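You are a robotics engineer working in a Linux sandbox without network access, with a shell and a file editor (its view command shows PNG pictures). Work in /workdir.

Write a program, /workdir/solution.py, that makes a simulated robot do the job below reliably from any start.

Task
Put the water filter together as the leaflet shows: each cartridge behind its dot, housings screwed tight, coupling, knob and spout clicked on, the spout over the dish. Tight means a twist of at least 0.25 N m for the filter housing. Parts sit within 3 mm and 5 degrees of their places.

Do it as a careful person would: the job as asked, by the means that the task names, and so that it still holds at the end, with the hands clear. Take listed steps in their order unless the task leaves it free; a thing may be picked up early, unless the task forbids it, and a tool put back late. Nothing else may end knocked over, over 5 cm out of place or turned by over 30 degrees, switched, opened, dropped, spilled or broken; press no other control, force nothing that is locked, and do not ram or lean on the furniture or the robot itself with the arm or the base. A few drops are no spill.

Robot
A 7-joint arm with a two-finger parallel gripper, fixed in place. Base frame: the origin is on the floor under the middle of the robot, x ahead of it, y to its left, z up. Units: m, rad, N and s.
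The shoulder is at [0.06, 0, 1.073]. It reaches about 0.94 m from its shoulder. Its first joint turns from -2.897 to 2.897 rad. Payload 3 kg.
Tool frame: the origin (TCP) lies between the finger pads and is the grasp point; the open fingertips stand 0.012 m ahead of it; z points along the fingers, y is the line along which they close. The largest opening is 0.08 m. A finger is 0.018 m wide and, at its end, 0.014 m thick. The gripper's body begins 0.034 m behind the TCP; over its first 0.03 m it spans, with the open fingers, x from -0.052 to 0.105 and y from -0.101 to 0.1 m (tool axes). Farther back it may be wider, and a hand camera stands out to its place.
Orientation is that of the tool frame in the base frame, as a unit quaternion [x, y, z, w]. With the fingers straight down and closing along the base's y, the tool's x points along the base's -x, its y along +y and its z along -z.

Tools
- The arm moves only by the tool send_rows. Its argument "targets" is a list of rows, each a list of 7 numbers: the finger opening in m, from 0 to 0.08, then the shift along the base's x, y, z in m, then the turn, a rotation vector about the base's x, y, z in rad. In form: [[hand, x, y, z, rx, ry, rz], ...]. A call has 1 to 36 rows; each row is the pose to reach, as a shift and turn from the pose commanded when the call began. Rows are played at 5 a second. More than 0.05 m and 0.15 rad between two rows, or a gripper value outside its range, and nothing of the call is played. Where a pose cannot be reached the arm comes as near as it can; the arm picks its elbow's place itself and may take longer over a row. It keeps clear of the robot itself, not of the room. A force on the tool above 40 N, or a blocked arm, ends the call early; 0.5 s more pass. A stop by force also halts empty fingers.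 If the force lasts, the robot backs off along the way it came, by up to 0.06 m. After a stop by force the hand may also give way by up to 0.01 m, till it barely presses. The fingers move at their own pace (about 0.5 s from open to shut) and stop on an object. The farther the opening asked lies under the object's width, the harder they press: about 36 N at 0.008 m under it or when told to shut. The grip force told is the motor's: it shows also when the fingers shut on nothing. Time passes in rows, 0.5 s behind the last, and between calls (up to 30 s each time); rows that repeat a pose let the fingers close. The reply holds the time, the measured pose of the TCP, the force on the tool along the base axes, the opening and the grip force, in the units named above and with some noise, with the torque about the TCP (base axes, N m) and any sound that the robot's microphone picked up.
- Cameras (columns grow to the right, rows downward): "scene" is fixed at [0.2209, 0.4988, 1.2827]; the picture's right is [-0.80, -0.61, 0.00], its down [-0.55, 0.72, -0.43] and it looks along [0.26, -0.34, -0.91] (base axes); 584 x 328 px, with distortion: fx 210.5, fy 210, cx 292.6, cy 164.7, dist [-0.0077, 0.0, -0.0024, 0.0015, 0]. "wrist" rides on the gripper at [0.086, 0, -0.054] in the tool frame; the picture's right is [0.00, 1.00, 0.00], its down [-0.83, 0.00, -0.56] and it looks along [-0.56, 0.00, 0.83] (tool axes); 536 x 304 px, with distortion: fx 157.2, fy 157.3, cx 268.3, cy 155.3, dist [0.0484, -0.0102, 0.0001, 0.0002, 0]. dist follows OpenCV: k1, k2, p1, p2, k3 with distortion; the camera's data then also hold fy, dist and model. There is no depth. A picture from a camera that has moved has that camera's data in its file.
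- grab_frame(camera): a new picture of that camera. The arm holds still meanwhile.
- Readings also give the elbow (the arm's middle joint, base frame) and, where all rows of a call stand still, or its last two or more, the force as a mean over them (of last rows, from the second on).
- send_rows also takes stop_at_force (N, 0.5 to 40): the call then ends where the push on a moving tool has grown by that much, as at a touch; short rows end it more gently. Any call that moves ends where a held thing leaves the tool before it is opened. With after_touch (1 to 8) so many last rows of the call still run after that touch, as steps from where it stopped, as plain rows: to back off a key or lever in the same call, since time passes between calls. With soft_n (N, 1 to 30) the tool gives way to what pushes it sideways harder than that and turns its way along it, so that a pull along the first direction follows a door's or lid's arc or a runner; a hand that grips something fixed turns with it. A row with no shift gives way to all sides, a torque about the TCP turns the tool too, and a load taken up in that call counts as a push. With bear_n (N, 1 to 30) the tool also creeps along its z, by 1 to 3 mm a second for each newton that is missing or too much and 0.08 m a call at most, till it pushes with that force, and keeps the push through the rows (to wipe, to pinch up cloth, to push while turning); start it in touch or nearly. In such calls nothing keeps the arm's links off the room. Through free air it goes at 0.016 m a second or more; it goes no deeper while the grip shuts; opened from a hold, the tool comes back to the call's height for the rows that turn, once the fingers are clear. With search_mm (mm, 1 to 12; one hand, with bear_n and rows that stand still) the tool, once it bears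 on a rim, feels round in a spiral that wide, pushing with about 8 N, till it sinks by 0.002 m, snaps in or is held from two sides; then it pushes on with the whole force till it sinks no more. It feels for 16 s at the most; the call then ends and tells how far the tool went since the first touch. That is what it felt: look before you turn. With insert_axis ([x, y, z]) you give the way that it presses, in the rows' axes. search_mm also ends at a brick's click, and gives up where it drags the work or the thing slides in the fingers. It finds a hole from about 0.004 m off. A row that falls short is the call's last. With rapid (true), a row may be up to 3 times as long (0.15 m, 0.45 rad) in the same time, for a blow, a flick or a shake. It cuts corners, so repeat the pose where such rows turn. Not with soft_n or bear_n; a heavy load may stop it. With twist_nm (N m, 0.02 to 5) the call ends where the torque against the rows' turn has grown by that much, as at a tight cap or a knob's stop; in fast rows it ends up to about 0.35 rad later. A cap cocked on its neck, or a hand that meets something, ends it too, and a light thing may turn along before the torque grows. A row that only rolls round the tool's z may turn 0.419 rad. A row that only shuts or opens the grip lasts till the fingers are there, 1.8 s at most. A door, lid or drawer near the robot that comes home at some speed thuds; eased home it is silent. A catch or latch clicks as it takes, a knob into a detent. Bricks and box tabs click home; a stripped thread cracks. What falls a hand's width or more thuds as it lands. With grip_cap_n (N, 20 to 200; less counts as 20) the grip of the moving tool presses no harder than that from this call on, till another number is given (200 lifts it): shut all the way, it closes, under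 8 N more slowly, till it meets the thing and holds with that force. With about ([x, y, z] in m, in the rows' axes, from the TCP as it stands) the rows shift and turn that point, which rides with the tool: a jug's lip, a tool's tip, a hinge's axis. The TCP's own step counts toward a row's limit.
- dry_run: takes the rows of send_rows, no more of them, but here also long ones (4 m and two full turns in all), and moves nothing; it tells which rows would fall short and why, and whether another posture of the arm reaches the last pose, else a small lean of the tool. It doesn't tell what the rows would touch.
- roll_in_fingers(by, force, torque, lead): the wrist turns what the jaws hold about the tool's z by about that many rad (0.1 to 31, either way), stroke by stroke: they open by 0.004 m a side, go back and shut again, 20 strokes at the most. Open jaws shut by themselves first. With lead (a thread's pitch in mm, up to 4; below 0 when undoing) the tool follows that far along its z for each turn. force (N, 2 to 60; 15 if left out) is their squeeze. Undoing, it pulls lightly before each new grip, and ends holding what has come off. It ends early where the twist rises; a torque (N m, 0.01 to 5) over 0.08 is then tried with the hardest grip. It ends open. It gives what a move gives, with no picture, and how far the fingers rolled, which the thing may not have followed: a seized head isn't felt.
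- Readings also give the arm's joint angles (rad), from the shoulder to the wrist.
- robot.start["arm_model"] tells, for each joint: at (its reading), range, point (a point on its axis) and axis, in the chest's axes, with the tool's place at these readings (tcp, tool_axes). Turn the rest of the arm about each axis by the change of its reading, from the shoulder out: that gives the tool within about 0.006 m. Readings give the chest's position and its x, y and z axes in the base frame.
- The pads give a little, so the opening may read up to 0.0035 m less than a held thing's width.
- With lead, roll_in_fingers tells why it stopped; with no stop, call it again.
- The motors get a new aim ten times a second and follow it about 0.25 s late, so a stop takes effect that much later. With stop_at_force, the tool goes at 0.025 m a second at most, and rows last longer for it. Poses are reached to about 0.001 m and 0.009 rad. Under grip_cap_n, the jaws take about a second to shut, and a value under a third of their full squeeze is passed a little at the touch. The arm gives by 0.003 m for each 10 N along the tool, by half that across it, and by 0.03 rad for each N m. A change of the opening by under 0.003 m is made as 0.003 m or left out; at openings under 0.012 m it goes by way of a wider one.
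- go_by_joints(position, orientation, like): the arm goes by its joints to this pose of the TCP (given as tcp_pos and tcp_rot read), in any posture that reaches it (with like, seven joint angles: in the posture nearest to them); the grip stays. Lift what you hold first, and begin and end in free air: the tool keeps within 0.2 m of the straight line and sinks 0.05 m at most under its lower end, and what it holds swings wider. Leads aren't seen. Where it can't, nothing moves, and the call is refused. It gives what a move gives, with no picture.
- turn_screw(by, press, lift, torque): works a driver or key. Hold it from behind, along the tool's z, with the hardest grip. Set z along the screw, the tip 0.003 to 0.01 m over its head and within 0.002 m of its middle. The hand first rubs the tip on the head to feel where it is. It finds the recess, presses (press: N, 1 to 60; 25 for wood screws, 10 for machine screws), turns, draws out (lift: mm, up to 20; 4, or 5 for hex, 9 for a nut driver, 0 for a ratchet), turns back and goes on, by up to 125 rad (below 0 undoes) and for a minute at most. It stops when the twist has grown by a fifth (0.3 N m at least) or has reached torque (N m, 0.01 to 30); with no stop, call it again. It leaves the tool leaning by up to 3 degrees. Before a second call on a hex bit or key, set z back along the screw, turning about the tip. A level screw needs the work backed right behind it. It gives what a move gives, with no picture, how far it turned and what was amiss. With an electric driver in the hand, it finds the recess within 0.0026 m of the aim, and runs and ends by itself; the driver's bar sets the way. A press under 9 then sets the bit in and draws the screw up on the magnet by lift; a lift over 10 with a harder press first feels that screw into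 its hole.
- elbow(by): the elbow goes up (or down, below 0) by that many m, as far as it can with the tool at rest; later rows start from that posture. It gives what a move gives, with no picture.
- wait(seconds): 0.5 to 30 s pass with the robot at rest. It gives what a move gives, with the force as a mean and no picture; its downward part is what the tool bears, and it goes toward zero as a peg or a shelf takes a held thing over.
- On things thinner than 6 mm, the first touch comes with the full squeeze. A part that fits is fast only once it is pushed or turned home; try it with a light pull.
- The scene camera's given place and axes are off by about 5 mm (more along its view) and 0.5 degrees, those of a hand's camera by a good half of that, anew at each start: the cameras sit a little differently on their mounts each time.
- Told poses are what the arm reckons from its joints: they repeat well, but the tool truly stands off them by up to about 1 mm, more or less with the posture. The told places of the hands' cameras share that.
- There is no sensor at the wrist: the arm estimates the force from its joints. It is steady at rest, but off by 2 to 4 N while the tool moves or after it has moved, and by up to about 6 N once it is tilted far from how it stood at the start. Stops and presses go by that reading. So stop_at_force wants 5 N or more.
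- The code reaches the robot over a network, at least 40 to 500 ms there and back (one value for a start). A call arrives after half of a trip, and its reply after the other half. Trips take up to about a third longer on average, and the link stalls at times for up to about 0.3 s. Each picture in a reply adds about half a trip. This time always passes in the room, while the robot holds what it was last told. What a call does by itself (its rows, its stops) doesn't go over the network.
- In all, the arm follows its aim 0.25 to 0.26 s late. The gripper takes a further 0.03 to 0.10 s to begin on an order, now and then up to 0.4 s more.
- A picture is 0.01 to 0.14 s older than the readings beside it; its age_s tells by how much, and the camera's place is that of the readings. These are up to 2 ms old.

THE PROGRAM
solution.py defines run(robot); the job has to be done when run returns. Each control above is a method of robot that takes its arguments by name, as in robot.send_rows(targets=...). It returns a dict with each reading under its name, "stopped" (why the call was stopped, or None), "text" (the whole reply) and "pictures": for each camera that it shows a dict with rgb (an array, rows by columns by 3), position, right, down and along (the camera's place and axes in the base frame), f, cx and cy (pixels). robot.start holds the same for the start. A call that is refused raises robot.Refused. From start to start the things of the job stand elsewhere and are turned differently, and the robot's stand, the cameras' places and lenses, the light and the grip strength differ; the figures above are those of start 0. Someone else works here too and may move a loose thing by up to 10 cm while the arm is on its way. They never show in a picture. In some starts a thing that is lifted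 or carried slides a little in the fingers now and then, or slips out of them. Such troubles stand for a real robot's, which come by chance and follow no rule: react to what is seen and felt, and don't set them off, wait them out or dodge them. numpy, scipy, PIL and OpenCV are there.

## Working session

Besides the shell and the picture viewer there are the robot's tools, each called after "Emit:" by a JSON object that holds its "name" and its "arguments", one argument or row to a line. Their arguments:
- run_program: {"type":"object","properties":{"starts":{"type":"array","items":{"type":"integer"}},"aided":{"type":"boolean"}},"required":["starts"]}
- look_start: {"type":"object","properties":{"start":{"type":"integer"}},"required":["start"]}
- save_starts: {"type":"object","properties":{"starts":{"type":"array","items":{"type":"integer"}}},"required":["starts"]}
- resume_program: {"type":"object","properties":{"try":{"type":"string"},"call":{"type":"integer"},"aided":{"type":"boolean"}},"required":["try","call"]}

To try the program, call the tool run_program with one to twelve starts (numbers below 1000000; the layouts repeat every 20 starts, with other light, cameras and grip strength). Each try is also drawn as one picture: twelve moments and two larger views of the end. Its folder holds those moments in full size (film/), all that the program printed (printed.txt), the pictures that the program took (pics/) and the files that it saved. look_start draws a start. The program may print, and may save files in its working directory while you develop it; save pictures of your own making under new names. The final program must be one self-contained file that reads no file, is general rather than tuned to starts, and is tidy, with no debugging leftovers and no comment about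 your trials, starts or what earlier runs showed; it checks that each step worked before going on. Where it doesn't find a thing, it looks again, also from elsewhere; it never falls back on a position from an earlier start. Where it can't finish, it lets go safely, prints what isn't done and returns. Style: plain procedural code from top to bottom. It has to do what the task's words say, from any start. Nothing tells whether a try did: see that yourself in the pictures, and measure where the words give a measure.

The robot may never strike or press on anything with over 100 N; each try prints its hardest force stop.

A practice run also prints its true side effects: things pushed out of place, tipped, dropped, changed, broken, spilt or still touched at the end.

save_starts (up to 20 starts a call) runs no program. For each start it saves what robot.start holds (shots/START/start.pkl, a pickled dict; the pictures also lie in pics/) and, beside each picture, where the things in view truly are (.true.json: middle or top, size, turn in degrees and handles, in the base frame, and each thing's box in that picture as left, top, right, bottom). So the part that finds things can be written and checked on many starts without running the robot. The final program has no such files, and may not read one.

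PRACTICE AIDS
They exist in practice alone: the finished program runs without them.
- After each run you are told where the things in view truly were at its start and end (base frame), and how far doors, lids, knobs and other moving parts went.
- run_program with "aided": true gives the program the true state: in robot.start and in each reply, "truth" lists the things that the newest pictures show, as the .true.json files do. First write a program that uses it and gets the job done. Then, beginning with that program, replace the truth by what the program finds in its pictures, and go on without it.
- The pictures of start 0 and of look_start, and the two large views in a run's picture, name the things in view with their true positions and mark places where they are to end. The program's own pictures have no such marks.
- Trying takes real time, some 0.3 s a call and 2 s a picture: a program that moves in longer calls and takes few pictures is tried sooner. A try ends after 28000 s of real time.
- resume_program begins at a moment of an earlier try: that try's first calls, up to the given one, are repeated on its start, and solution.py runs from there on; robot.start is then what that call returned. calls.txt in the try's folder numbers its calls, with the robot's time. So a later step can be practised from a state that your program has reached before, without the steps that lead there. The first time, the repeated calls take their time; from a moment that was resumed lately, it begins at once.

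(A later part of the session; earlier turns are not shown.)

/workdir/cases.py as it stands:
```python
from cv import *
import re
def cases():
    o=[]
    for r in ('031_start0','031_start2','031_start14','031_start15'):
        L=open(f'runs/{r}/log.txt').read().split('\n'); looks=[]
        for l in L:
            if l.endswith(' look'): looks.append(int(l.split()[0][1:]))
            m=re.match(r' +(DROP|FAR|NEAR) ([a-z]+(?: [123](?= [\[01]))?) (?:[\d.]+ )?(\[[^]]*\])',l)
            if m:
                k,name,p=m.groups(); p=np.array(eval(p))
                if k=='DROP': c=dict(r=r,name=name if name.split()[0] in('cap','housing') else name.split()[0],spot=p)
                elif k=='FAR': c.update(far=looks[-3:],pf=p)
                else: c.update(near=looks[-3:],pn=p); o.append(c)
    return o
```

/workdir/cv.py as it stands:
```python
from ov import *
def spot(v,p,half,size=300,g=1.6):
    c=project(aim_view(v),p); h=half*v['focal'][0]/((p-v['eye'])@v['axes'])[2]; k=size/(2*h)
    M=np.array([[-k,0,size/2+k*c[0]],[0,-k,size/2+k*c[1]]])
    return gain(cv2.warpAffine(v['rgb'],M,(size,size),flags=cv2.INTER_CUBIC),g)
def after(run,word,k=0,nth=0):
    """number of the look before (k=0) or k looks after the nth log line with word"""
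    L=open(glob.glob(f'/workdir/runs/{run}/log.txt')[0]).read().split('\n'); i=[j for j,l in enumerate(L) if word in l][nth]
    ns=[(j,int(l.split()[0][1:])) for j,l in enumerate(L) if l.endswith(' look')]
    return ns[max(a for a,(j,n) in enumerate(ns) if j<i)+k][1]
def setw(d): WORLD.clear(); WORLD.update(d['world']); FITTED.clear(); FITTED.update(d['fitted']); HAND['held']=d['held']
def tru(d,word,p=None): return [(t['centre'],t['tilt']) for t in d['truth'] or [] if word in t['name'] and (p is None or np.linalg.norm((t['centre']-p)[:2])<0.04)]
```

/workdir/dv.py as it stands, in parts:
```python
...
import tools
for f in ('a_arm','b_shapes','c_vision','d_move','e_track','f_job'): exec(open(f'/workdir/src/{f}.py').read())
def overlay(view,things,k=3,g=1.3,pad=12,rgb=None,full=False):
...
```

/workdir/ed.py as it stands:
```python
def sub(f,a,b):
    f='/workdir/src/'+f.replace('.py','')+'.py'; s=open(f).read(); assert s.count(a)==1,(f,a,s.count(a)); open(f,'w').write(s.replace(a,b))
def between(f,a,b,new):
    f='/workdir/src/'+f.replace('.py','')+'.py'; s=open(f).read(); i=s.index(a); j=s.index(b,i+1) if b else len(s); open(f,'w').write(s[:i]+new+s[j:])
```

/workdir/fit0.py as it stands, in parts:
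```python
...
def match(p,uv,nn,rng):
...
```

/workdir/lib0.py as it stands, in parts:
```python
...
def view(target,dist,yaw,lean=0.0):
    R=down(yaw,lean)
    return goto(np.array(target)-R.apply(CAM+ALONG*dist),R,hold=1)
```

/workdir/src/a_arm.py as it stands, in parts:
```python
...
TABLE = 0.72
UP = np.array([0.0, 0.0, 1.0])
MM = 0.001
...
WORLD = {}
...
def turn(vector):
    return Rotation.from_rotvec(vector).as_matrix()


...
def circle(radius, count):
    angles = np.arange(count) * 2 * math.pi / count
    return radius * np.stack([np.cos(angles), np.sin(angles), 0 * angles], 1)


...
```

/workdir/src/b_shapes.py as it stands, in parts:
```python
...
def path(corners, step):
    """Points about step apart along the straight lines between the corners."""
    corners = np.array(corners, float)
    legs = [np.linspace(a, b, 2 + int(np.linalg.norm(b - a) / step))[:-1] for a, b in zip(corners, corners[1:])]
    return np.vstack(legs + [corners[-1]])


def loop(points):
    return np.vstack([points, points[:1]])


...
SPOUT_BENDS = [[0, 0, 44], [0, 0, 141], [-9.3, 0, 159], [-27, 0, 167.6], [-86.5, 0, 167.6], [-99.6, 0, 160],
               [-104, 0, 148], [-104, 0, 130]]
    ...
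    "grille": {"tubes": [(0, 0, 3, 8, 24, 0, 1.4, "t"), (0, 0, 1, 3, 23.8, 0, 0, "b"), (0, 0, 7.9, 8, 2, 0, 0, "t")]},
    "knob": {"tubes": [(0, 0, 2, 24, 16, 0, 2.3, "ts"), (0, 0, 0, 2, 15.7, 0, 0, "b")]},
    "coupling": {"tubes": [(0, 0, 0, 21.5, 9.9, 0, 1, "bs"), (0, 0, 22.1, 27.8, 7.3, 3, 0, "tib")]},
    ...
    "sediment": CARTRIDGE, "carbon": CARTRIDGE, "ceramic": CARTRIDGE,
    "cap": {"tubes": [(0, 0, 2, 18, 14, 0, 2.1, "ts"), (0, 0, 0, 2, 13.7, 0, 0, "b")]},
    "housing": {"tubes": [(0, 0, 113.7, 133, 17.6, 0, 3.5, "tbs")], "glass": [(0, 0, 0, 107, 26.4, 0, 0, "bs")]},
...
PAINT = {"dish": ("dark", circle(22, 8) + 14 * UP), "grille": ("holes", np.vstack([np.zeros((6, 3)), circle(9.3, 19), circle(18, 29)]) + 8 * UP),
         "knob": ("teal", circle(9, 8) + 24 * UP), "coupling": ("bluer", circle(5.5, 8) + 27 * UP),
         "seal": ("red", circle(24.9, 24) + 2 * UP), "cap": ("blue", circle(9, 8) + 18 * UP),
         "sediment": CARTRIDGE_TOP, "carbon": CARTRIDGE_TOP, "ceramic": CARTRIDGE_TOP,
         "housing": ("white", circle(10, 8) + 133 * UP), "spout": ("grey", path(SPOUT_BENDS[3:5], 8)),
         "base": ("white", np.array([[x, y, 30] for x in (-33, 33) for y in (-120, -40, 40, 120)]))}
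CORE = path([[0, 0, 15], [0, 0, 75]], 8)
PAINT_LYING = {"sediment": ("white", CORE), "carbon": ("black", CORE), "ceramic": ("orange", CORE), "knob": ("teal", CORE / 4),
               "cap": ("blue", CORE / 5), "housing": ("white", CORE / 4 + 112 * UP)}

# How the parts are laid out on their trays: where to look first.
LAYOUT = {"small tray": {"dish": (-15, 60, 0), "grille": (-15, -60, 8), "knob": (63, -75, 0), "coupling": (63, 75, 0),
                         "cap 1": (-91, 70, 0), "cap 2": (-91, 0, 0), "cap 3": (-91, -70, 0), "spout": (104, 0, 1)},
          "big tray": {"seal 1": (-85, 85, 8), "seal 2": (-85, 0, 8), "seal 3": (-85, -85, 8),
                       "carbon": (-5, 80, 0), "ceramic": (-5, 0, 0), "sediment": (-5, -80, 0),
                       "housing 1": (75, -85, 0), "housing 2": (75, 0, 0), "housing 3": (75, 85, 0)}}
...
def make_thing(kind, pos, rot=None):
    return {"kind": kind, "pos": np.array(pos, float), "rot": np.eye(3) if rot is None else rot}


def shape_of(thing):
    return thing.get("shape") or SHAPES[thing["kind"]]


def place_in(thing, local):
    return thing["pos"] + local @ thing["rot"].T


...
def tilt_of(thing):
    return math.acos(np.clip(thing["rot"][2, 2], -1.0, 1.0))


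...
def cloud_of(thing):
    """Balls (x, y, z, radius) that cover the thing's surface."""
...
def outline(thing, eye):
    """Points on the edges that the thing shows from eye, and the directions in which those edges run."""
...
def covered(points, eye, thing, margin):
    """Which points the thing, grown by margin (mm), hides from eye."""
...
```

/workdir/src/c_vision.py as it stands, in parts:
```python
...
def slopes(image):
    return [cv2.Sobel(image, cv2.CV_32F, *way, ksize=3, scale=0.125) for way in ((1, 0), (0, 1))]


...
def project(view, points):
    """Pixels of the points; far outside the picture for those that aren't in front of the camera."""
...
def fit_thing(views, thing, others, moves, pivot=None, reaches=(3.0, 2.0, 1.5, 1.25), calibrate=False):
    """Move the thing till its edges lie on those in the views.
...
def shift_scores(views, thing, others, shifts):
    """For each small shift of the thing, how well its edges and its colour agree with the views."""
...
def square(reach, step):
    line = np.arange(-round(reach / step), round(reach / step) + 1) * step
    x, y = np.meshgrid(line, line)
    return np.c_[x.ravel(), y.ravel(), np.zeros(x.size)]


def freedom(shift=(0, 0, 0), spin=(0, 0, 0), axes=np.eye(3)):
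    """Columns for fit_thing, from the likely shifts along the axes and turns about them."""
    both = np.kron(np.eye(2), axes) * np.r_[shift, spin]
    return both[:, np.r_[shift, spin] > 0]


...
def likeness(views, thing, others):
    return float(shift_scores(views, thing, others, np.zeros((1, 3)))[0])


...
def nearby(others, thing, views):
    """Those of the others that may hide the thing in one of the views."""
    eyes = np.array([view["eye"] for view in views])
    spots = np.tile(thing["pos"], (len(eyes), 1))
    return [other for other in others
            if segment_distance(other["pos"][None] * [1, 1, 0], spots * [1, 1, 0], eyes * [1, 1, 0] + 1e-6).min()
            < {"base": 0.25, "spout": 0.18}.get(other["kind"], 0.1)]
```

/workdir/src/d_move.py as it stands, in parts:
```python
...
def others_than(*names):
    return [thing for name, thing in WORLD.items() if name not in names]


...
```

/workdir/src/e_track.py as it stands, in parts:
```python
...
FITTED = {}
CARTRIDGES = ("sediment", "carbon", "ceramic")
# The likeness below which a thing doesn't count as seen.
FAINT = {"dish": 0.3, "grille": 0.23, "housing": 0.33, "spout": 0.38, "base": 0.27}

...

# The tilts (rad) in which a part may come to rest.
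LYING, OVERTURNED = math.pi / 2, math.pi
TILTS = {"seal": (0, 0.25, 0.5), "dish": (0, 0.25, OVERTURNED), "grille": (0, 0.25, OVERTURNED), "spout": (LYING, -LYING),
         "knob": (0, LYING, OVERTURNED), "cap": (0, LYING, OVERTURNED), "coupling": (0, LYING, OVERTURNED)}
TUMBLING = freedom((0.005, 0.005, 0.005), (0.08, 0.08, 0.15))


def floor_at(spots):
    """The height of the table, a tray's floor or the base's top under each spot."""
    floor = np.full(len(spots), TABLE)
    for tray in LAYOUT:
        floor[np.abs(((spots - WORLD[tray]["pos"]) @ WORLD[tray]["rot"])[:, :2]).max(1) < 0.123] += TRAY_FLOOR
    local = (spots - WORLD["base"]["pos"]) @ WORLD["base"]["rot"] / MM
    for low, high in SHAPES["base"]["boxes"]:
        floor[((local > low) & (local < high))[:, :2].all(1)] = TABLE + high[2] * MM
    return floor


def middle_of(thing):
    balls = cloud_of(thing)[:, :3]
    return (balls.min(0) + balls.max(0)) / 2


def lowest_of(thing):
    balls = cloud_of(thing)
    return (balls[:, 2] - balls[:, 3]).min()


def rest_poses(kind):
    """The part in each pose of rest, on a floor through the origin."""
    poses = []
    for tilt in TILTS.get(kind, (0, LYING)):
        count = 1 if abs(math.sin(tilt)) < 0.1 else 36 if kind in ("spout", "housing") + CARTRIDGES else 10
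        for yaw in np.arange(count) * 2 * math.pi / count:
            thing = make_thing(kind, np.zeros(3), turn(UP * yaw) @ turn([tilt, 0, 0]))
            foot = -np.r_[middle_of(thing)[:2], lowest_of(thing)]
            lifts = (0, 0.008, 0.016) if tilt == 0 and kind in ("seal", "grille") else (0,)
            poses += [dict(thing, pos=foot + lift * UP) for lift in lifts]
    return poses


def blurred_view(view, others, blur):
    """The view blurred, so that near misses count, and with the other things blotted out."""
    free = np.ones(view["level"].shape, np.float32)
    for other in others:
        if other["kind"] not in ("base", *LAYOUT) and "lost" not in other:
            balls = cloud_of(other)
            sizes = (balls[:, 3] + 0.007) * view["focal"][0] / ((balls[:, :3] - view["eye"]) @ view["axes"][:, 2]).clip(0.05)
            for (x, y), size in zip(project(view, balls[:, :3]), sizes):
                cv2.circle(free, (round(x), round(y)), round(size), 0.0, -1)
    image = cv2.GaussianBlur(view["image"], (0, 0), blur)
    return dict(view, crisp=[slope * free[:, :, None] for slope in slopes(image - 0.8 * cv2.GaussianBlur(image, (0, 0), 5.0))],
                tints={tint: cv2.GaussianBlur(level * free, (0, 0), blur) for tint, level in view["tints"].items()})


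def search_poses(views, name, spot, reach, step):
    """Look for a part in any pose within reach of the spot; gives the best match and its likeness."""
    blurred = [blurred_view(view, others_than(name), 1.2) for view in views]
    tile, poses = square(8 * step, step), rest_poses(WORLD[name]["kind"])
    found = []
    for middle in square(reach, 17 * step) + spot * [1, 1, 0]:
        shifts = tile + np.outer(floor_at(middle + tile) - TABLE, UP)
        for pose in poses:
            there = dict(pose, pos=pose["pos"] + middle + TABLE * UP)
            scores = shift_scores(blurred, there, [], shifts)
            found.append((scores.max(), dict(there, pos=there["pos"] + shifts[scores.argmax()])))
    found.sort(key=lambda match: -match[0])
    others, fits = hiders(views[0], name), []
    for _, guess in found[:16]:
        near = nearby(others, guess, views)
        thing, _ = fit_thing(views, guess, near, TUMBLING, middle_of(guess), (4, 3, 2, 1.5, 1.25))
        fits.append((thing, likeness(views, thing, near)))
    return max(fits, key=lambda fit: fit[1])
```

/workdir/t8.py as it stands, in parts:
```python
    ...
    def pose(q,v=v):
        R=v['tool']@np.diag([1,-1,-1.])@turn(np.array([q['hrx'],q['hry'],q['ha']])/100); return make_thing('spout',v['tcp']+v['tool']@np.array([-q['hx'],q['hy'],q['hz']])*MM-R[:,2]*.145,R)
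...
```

```bash
cd /workdir && cat > t.py <<'E'
from ed import *
between('e_track','# The tilts (rad) in which','def floor_at','''# The tilts (rad) in which a part may come to rest.
LYING, OVERTURNED = math.pi / 2, math.pi
TILTS = {"seal": (0, 0.25, 0.5), "dish": (0, 0.25, OVERTURNED), "grille": (0, 0.25), "spout": (LYING, -LYING)}
TUMBLING = freedom((0.005, 0.005, 0.005), (0.08, 0.08, 0.15))
BARE_SPOUT = {"wires": [(path([[0, 0, 0]] + SPOUT_BENDS, 5), 6.0)]}


''')
between('e_track','def rest_poses','def blurred_view','''def rest_poses(kind):
    """The part in each pose of rest, on a floor through the origin."""
    poses = []
    for tilt in TILTS.get(kind, (0, LYING)):
        count = 1 if abs(math.sin(tilt)) < 0.1 else 36 if kind in TALL else 10
        for yaw in np.arange(count) * 2 * math.pi / count:
            thing = dict(make_thing(kind, np.zeros(3), turn(UP * yaw) @ turn([tilt, 0, 0])), shape=BARE_SPOUT if kind == "spout" else None)
            foot = -np.r_[middle_of(thing)[:2], lowest_of(thing)]
            lifts = (0, 0.008, 0.016) if tilt == 0 and kind in ("seal", "grille") else (0,)
            poses += [dict(thing, pos=foot + lift * UP) for lift in lifts]
    return poses


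''')
sub('e_track','''CARTRIDGES = ("sediment", "carbon", "ceramic")
''','''CARTRIDGES = ("sediment", "carbon", "ceramic")
TALL = CARTRIDGES + ("housing", "spout")
''')
between('e_track','def search_poses',None,'''def search_poses(views, last, others, spot, reach, step):
    """Look for a part in any pose on the floor round the spot, or upright on something under the place where it last
    was. Gives the matches with their likeness, the best first."""
    blurred = [blurred_view(view, others, 1.2) for view in views]
    tile, poses = square(8 * step, step), rest_poses(last["kind"])
    guesses = [(dict(last, pos=np.r_[last["pos"][:2], z]), tile / 3) for z in np.arange(TABLE, TABLE + 0.135, step) if tilt_of(last) < 0.5]
    for middle in square(reach, 17 * step) + spot * [1, 1, 0]:
        shifts = tile + np.outer(floor_at(middle + tile) - TABLE, UP)
        guesses += [(dict(pose, pos=pose["pos"] + middle + TABLE * UP), shifts) for pose in poses]
    found = []
    for guess, shifts in guesses:
        scores = shift_scores(blurred, guess, [], shifts)
        found.append((dict(guess, pos=guess["pos"] + shifts[scores.argmax()]), scores.max()))
    fits, middles = [], np.zeros((0, 3))
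    for guess, _ in sorted(found, key=lambda match: -match[1]):
        if len(fits) < 24 and (np.linalg.norm(middles - middle_of(guess), axis=1) < 0.03).sum() < (6 if reach else 16):
            middles = np.vstack([middles, middle_of(guess)])
            near = nearby([other for other in others if other["kind"] in PAINT], guess, views)
            thing, _ = fit_thing(views, guess, near, TUMBLING, middles[-1], (4, 3, 2, 1.5, 1.25))
            fits.append((thing, likeness(views, thing, near)))
    return sorted(fits, key=lambda match: -match[1])
''')
sub('e_track','''        if other["kind"] not in ("base", *LAYOUT) and "lost" not in other:''','''        if other["kind"] not in ("base", *LAYOUT):''')
E
python t.py && cat > fd.py <<'E'
from cases import *
import time,sys
def debug(*a): pass
def deg(t): return round(math.degrees(tilt_of(t)))
def truth_of(vd,kind,name):
    known=[middle_of(o) for o in others_than(name) if o['kind']==kind]
    return [(t['centre'],t['tilt']) for v,d in vd[::-1] for t in d['truth'] or [] if kind in t['name'].split()[-2:] and (kind=='seal' or 'seal' not in t['name']) and all(np.linalg.norm(t['centre']-k)>0.015 for k in known)][:1]
def load(r,ns):
    vd=[V(r,n) for n in ns]; setw(vd[-1][1])
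    for t in LAYOUT: WORLD[t]['kind']=t
    return vd,[v for v,d in vd]
def case(c,which):
    vd,views=load(c['r'],c['far']); name=c['name']; last=WORLD[name]
    if which=='near': vd,views=load(c['r'],c['near']); last=WORLD[name]
    t0=time.time(); others=[o for o in others_than(name) if 'lost' not in o]
    fits=search_poses(views,last,others,*((c['spot'],0.2,0.006) if which=='far' else (c['pn'],0,0.003)))
    T=truth_of(vd,last['kind'],name); ref=np.array(T[0][0]) if T else c['pn']
    s=[]; ms=[]
    for th,sc in fits:
        m=middle_of(th); key=np.r_[m,0.05*th['rot'][:,2]*(which=='near')]
        if all(np.linalg.norm(key-o)>0.03 for o in ms) and len(s)<3: ms.append(key); s.append('%dmm %d° %.2f'%(np.linalg.norm(m-ref)*1e3,deg(th),sc))
    print(c['r'][9:],name,T[0][1] if T else '?','|',' | '.join(s),'%.0fs'%(time.time()-t0),flush=True); return fits,views
if __name__=='__main__':
    C=cases(); k=int(sys.argv[2]); o={}
    for i,c in enumerate(C):
        if i%2==k and c['r']!='031_start2': o[i]=case(c,sys.argv[1])[0]
    pickle.dump(o,open(f'fd_{sys.argv[1]}{k}.pkl','wb'))
E
export OMP_NUM_THREADS=1 OPENBLAS_NUM_THREADS=1; (timeout 560 python fd.py far 0 > o0.txt 2>&1 & timeout 560 python fd.py far 1 > o1.txt 2>&1; wait); cat o0.txt o1.txt
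```

```text
0 knob ? | 3mm 1° 0.70 | 194mm 87° 0.26 | 309mm 90° 0.22 5s
0 dish 180 | 0mm 176° 0.53 | 141mm 11° 0.35 | 145mm 13° 0.31 9s
0 cap 1 86 | 2mm 92° 0.71 | 31mm 1° 0.31 | 209mm 90° 0.22 5s
0 spout ? | 202mm 94° 0.59 | 4mm 93° 0.58 | 116mm 87° 0.50 26s
14 knob ? | 2mm 91° 0.61 | 235mm 1° 0.13 | 239mm 90° 0.11 5s
14 dish 0 | 1mm 5° 0.48 | 236mm 11° 0.39 | 30mm 3° 0.36 8s
14 cap 2 0 | 1mm 1° 0.71 | 313mm 90° 0.39 | 33mm 0° 0.32 4s
14 sediment 90 | 19mm 92° 0.57 | 108mm 99° 0.45 | 158mm 89° 0.43 19s
14 housing 1 82 | 196mm 85° 0.40 | 234mm 87° 0.36 | 248mm 94° 0.34 20s
14 housing 2 0 | 2mm 1° 0.54 | 248mm 90° 0.46 | 310mm 89° 0.37 19s
0 coupling 0 | 2mm 1° 0.72 | 189mm 89° 0.35 | 105mm 94° 0.29 6s
0 grille 180 | 2mm 14° 0.48 | 209mm 15° 0.43 | 228mm 15° 0.40 6s
0 cap 2 180 | 2mm 1° 0.77 | 30mm 1° 0.50 | 156mm 0° 0.20 5s
14 coupling 90 | 1mm 91° 0.55 | 245mm 1° 0.42 | 172mm 90° 0.37 6s
14 cap 1 0 | 0mm 3° 0.76 | 144mm 89° 0.23 | 167mm 0° 0.23 6s
14 spout ? | 9mm 91° 0.67 | 147mm 92° 0.62 | 145mm 89° 0.52 24s
14 carbon 90 | 2mm 92° 0.65 | 71mm 10° 0.35 | 36mm 97° 0.34 19s
14 ceramic 79 | 2mm 80° 0.65 | 285mm 3° 0.32 | 104mm 0° 0.29 20s
15 knob ? | 3mm 5° 0.68 | 38mm 3° 0.35 | 207mm 2° 0.23 5s
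```

```bash
cd /workdir && export OMP_NUM_THREADS=1 OPENBLAS_NUM_THREADS=1; (timeout 560 python fd.py near 0 > o0.txt 2>&1 & timeout 560 python fd.py near 1 > o1.txt 2>&1; wait); cat o0.txt o1.txt; cat > t.py <<'E'
from fd import *
C=cases(); F={**pickle.load(open('fd_far0.pkl','rb')),**pickle.load(open('fd_far1.pkl','rb'))}
ims=[]
for i,c in enumerate(C):
    if i in F and (c['r'][9:],c['name']) in (('0','spout'),('14','housing 1'),('14','spout'),('14','sediment')):
        vd,views=load(c['r'],c['far']); print(c['name'],c['spot'],c['pn'],truth_of(vd,c['name'].split()[0],c['name']))
        im=overlay(views[0],[F[i][0][0],F[i][6][0]],k=2,rgb=views[0]['rgb'],full=True)
        u=project(views[0],c['pn'])*2; cv2.circle(im,(int(1071-u[0]),int(607-u[1])),6,(255,0,0),2); ims.append(im[100:560,200:870])
out(ims,2)
E
python t.py
```

```text
0 knob ? | 3mm 2° 0.58 | 3mm 89° 0.42 | 3mm 94° 0.42 1s
0 dish 180 | 1mm 176° 0.44 | 1mm 4° 0.34 1s
0 cap 1 86 | 2mm 87° 0.74 | 1mm 94° 0.73 | 2mm 90° 0.50 1s
0 spout ? | 11mm 92° 0.54 | 29mm 91° 0.37 | 24mm 87° 0.34 2s
14 knob ? | 2mm 92° 0.65 | 0mm 87° 0.58 | 2mm 90° 0.49 2s
14 dish 0 | 0mm 1° 0.61 | 1mm 180° 0.57 | 74mm 14° 0.22 3s
14 cap 2 0 | 1mm 2° 0.72 | 3mm 84° 0.61 | 2mm 90° 0.52 1s
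14 sediment 90 | 19mm 92° 0.59 | 1mm 90° 0.56 | 20mm 91° 0.25 4s
14 housing 1 82 | 3mm 86° 0.37 | 21mm 91° 0.25 | 253mm 3° 0.21 3s
14 housing 2 0 | 1mm 0° 0.52 | 117mm 1° 0.16 | 43mm 89° 0.15 3s
0 coupling 0 | 1mm 0° 0.74 | 19mm 90° 0.24 | 6mm 91° 0.23 2s
0 grille 180 | 2mm 13° 0.44 | 174mm 2° 0.14 | 190mm 2° 0.11 1s
0 cap 2 180 | 2mm 1° 0.78 | 6mm 90° 0.60 | 6mm 90° 0.58 1s
14 coupling 90 | 2mm 90° 0.58 | 5mm 95° 0.39 | 8mm 91° 0.29 1s
14 cap 1 0 | 1mm 2° 0.72 | 5mm 85° 0.52 | 3mm 85° 0.44 2s
14 spout ? | 12mm 89° 0.63 | 21mm 91° 0.40 | 24mm 92° 0.32 2s
14 carbon 90 | 2mm 91° 0.68 | 12mm 90° 0.58 | 26mm 89° 0.28 4s
14 ceramic 79 | 2mm 79° 0.66 | 12mm 101° 0.61 | 15mm 89° 0.18 3s
15 knob ? | 1mm 86° 0.51 | 4mm 2° 0.50 | 3mm 86° 0.44 1s
spout [ 0.453  -0.1859  1.0181] [ 0.4292 -0.1303  0.7372] []
spout [0.4955 0.0782 1.0175] [0.4402 0.1193 0.7312] []
sediment [0.534  0.116  0.9848] [0.4912 0.2317 0.7378] [([0.478, 0.232, 0.738], 90)]
housing 1 [0.5623 0.202  1.0013] [0.3304 0.1427 0.7513] [([0.333, 0.147, 0.754], 82)]
```

View /workdir/v/a.png

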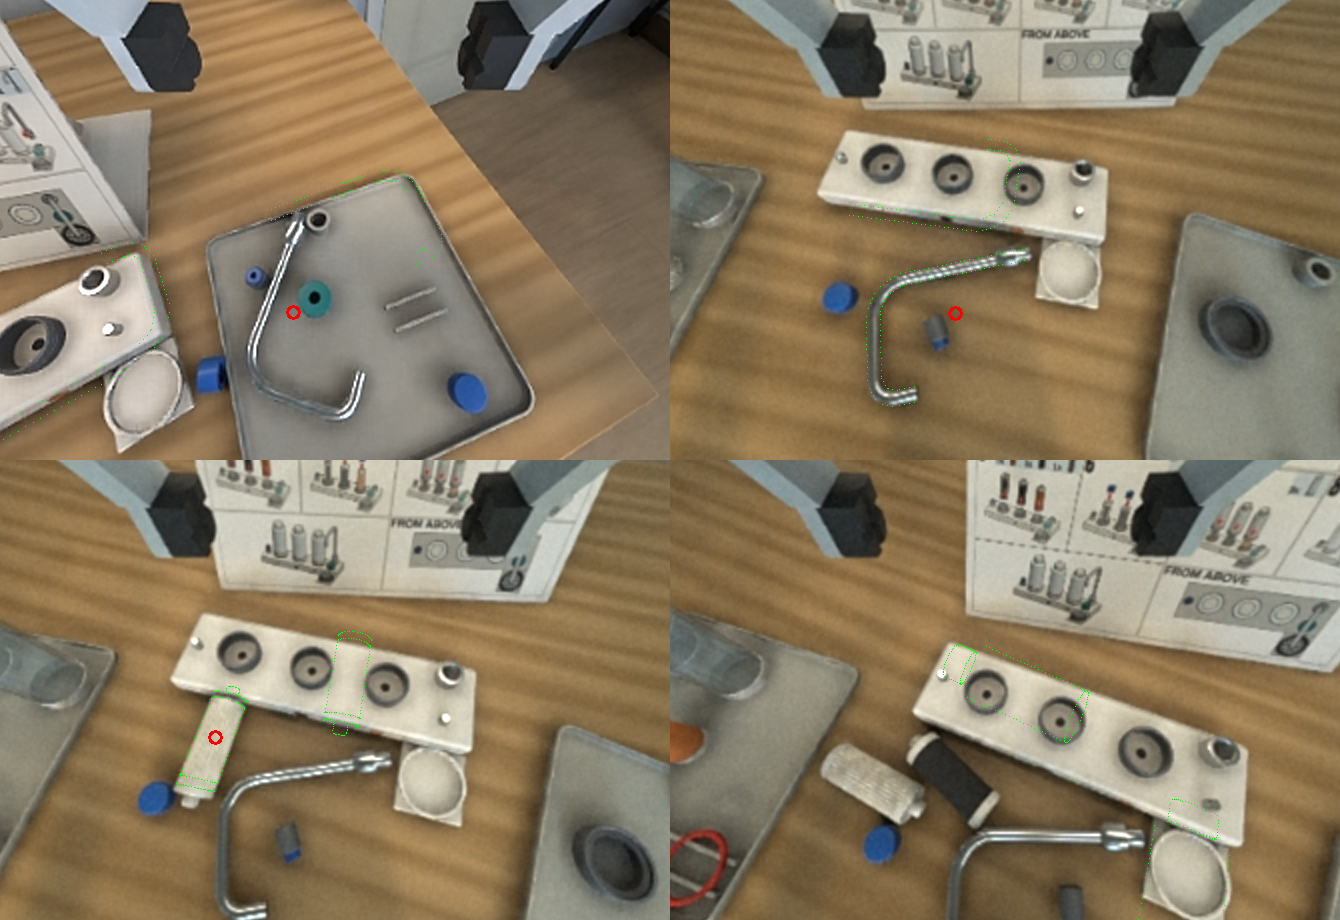

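```bash
cd /workdir && cat > t.py <<'E'
from ed import *
sub('b_shapes','(0, 0, 0, 2, 15.7, 0, 0, "b")','(0, 0, 0, 2, 15.7, 5.2, 0, "bu")')
sub('b_shapes','(0, 0, 0, 2, 13.7, 0, 0, "b")','(0, 0, 0, 2, 13.7, 7.3, 0, "bu")')
between('b_shapes','PAINT_LYING = ','# How the parts are laid','''PAINT_LYING = {"sediment": ("white", CORE), "carbon": ("black", CORE), "ceramic": ("orange", CORE),
               "knob": ("teal", circle(11, 8) + 8 * UP), "cap": ("blue", circle(11, 8) + 6 * UP),
               "housing": ("white", CORE / 4 + 112 * UP)}

''')
sub('e_track','''"spout": (LYING, -LYING)}''','''"spout": (LYING, -LYING),
         "knob": (0, LYING, OVERTURNED), "cap": (0, LYING, OVERTURNED)}''')
between('e_track','def blurred_view','def search_poses','''def blot_out(view, others, blur):
    """The view without the other parts and the edges of the trays and the base; blurred, near misses count too."""
    free, lines = np.ones((2,) + view["level"].shape, np.float32)
    for other in others:
        if other["kind"] in ("base", *LAYOUT):
            edges = [outline(other, view["eye"])[0]]
            for low, high in shape_of(other)["boxes"]:
                for z in (low[2], high[2]):
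                    corners = [[low[0], low[1], z], [low[0], high[1], z], [high[0], high[1], z], [high[0], low[1], z]]
                    edges.append(place_in(other, path(loop(corners), 3) * MM))
            edges = np.vstack(edges)
            balls, mask = np.c_[edges, np.zeros(len(edges))][~covered(edges, view["eye"], other, -0.3)], lines
        else:
            balls, mask = cloud_of(other), free
        sizes = (balls[:, 3] + 0.006) * view["focal"][0] / ((balls[:, :3] - view["eye"]) @ view["axes"][:, 2]).clip(0.05)
        for (x, y), size in zip(project(view, balls[:, :3]), sizes if mask is free else sizes.clip(0, 4)):
            cv2.circle(mask, (round(x), round(y)), round(size), 0.0 if mask is free else 0.15, -1)
    if not blur:
        return dict(view, crisp=[slope * lines[:, :, None] for slope in view["crisp"]])
    image = cv2.GaussianBlur(view["image"], (0, 0), blur)
    return dict(view, crisp=[slope * (free * lines)[:, :, None] for slope in slopes(image - 0.8 * cv2.GaussianBlur(image, (0, 0), 5.0))],
                tints={tint: cv2.GaussianBlur(level * free, (0, 0), blur) for tint, level in view["tints"].items()})


''')
sub('e_track','''    blurred = [blurred_view(view, others, 1.2) for view in views]
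''','''    blurred, sharp = ([blot_out(view, others, blur) for view in views] for blur in (1.2, 0))
''')
sub('e_track','fits.append((thing, likeness(views, thing, near)))','fits.append((thing, likeness(sharp, thing, near)))')
E
python t.py; export OMP_NUM_THREADS=1 OPENBLAS_NUM_THREADS=1; for w in far near; do (timeout 280 python fd.py $w 0 > o0.txt 2>&1 & timeout 280 python fd.py $w 1 > o1.txt 2>&1; wait); cat o0.txt o1.txt; echo; done
```

```text
0 knob ? | 1mm 179° 0.75 | 230mm 90° 0.15 | 309mm 90° 0.14 5s
0 dish 180 | 0mm 176° 0.53 | 153mm 9° 0.31 | 141mm 15° 0.24 7s
0 cap 1 86 | 2mm 88° 0.59 | 31mm 1° 0.25 | 339mm 90° 0.21 4s
0 spout ? | 4mm 93° 0.57 | 312mm 91° 0.48 | 241mm 92° 0.43 20s
14 knob ? | 1mm 89° 0.60 | 242mm 90° 0.17 | 241mm 90° 0.15 4s
14 dish 0 | 1mm 5° 0.48 | 30mm 3° 0.36 | 240mm 19° 0.28 8s
14 cap 2 0 | 1mm 1° 0.71 | 33mm 0° 0.32 | 351mm 83° 0.19 5s
14 sediment 90 | 13mm 90° 0.53 | 105mm 88° 0.29 | 214mm 91° 0.27 22s
14 housing 1 82 | 191mm 91° 0.37 | 198mm 90° 0.30 | 225mm 89° 0.28 19s
14 housing 2 0 | 2mm 1° 0.53 | 248mm 90° 0.46 | 310mm 89° 0.37 19s
0 coupling 0 | 2mm 1° 0.72 | 43mm 4° 0.26 | 61mm 90° 0.20 5s
0 grille 180 | 2mm 14° 0.48 | 209mm 15° 0.22 | 228mm 16° 0.21 6s
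0 cap 2 180 | 2mm 0° 0.57 | 30mm 1° 0.33 | 174mm 90° 0.20 4s
14 coupling 90 | 1mm 91° 0.55 | 172mm 90° 0.37 | 167mm 87° 0.30 4s
14 cap 1 0 | 0mm 3° 0.76 | 88mm 94° 0.25 | 228mm 90° 0.18 4s
14 spout ? | 9mm 91° 0.67 | 58mm 89° 0.44 | 89mm 90° 0.41 20s
14 carbon 90 | 2mm 92° 0.64 | 53mm 1° 0.33 | 36mm 97° 0.29 20s
14 ceramic 79 | 2mm 80° 0.63 | 113mm 2° 0.27 | 265mm 2° 0.24 22s
15 knob ? | 3mm 5° 0.59 | 38mm 3° 0.29 | 207mm 2° 0.16 6s

0 knob ? | 0mm 179° 0.65 | 3mm 2° 0.58 | 2mm 90° 0.46 2s
0 dish 180 | 1mm 176° 0.44 | 1mm 4° 0.34 2s
0 cap 1 86 | 2mm 87° 0.65 | 1mm 94° 0.59 | 2mm 3° 0.39 1s
0 spout ? | 11mm 92° 0.53 | 29mm 91° 0.36 | 24mm 87° 0.25 2s
14 knob ? | 2mm 92° 0.66 | 0mm 87° 0.54 | 2mm 90° 0.47 2s
14 dish 0 | 0mm 1° 0.61 | 1mm 180° 0.57 | 74mm 14° 0.19 4s
14 cap 2 0 | 1mm 2° 0.72 | 3mm 84° 0.61 | 2mm 176° 0.60 1s
14 sediment 90 | 4mm 88° 0.60 | 12mm 88° 0.54 | 18mm 92° 0.19 4s
14 housing 1 82 | 3mm 86° 0.37 | 21mm 91° 0.25 | 268mm 3° 0.15 3s
14 housing 2 0 | 1mm 0° 0.51 | 118mm 2° 0.16 | 43mm 89° 0.14 3s
0 coupling 0 | 1mm 0° 0.74 | 19mm 90° 0.24 | 6mm 91° 0.23 4s
0 grille 180 | 2mm 13° 0.44 | 196mm 1° 0.13 | 173mm 3° 0.09 1s
0 cap 2 180 | 2mm 178° 0.73 | 2mm 1° 0.71 | 2mm 90° 0.62 1s
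14 coupling 90 | 2mm 90° 0.58 | 5mm 95° 0.39 | 8mm 91° 0.29 1s
14 cap 1 0 | 1mm 2° 0.72 | 2mm 178° 0.60 | 5mm 85° 0.55 1s
14 spout ? | 12mm 89° 0.63 | 22mm 91° 0.39 | 34mm 93° 0.33 2s
14 carbon 90 | 2mm 91° 0.66 | 12mm 90° 0.56 | 19mm 95° 0.28 4s
14 ceramic 79 | 2mm 79° 0.62 | 12mm 101° 0.57 | 15mm 89° 0.16 3s
15 knob ? | 1mm 86° 0.47 | 7mm 3° 0.44 | 4mm 89° 0.42 1s
```

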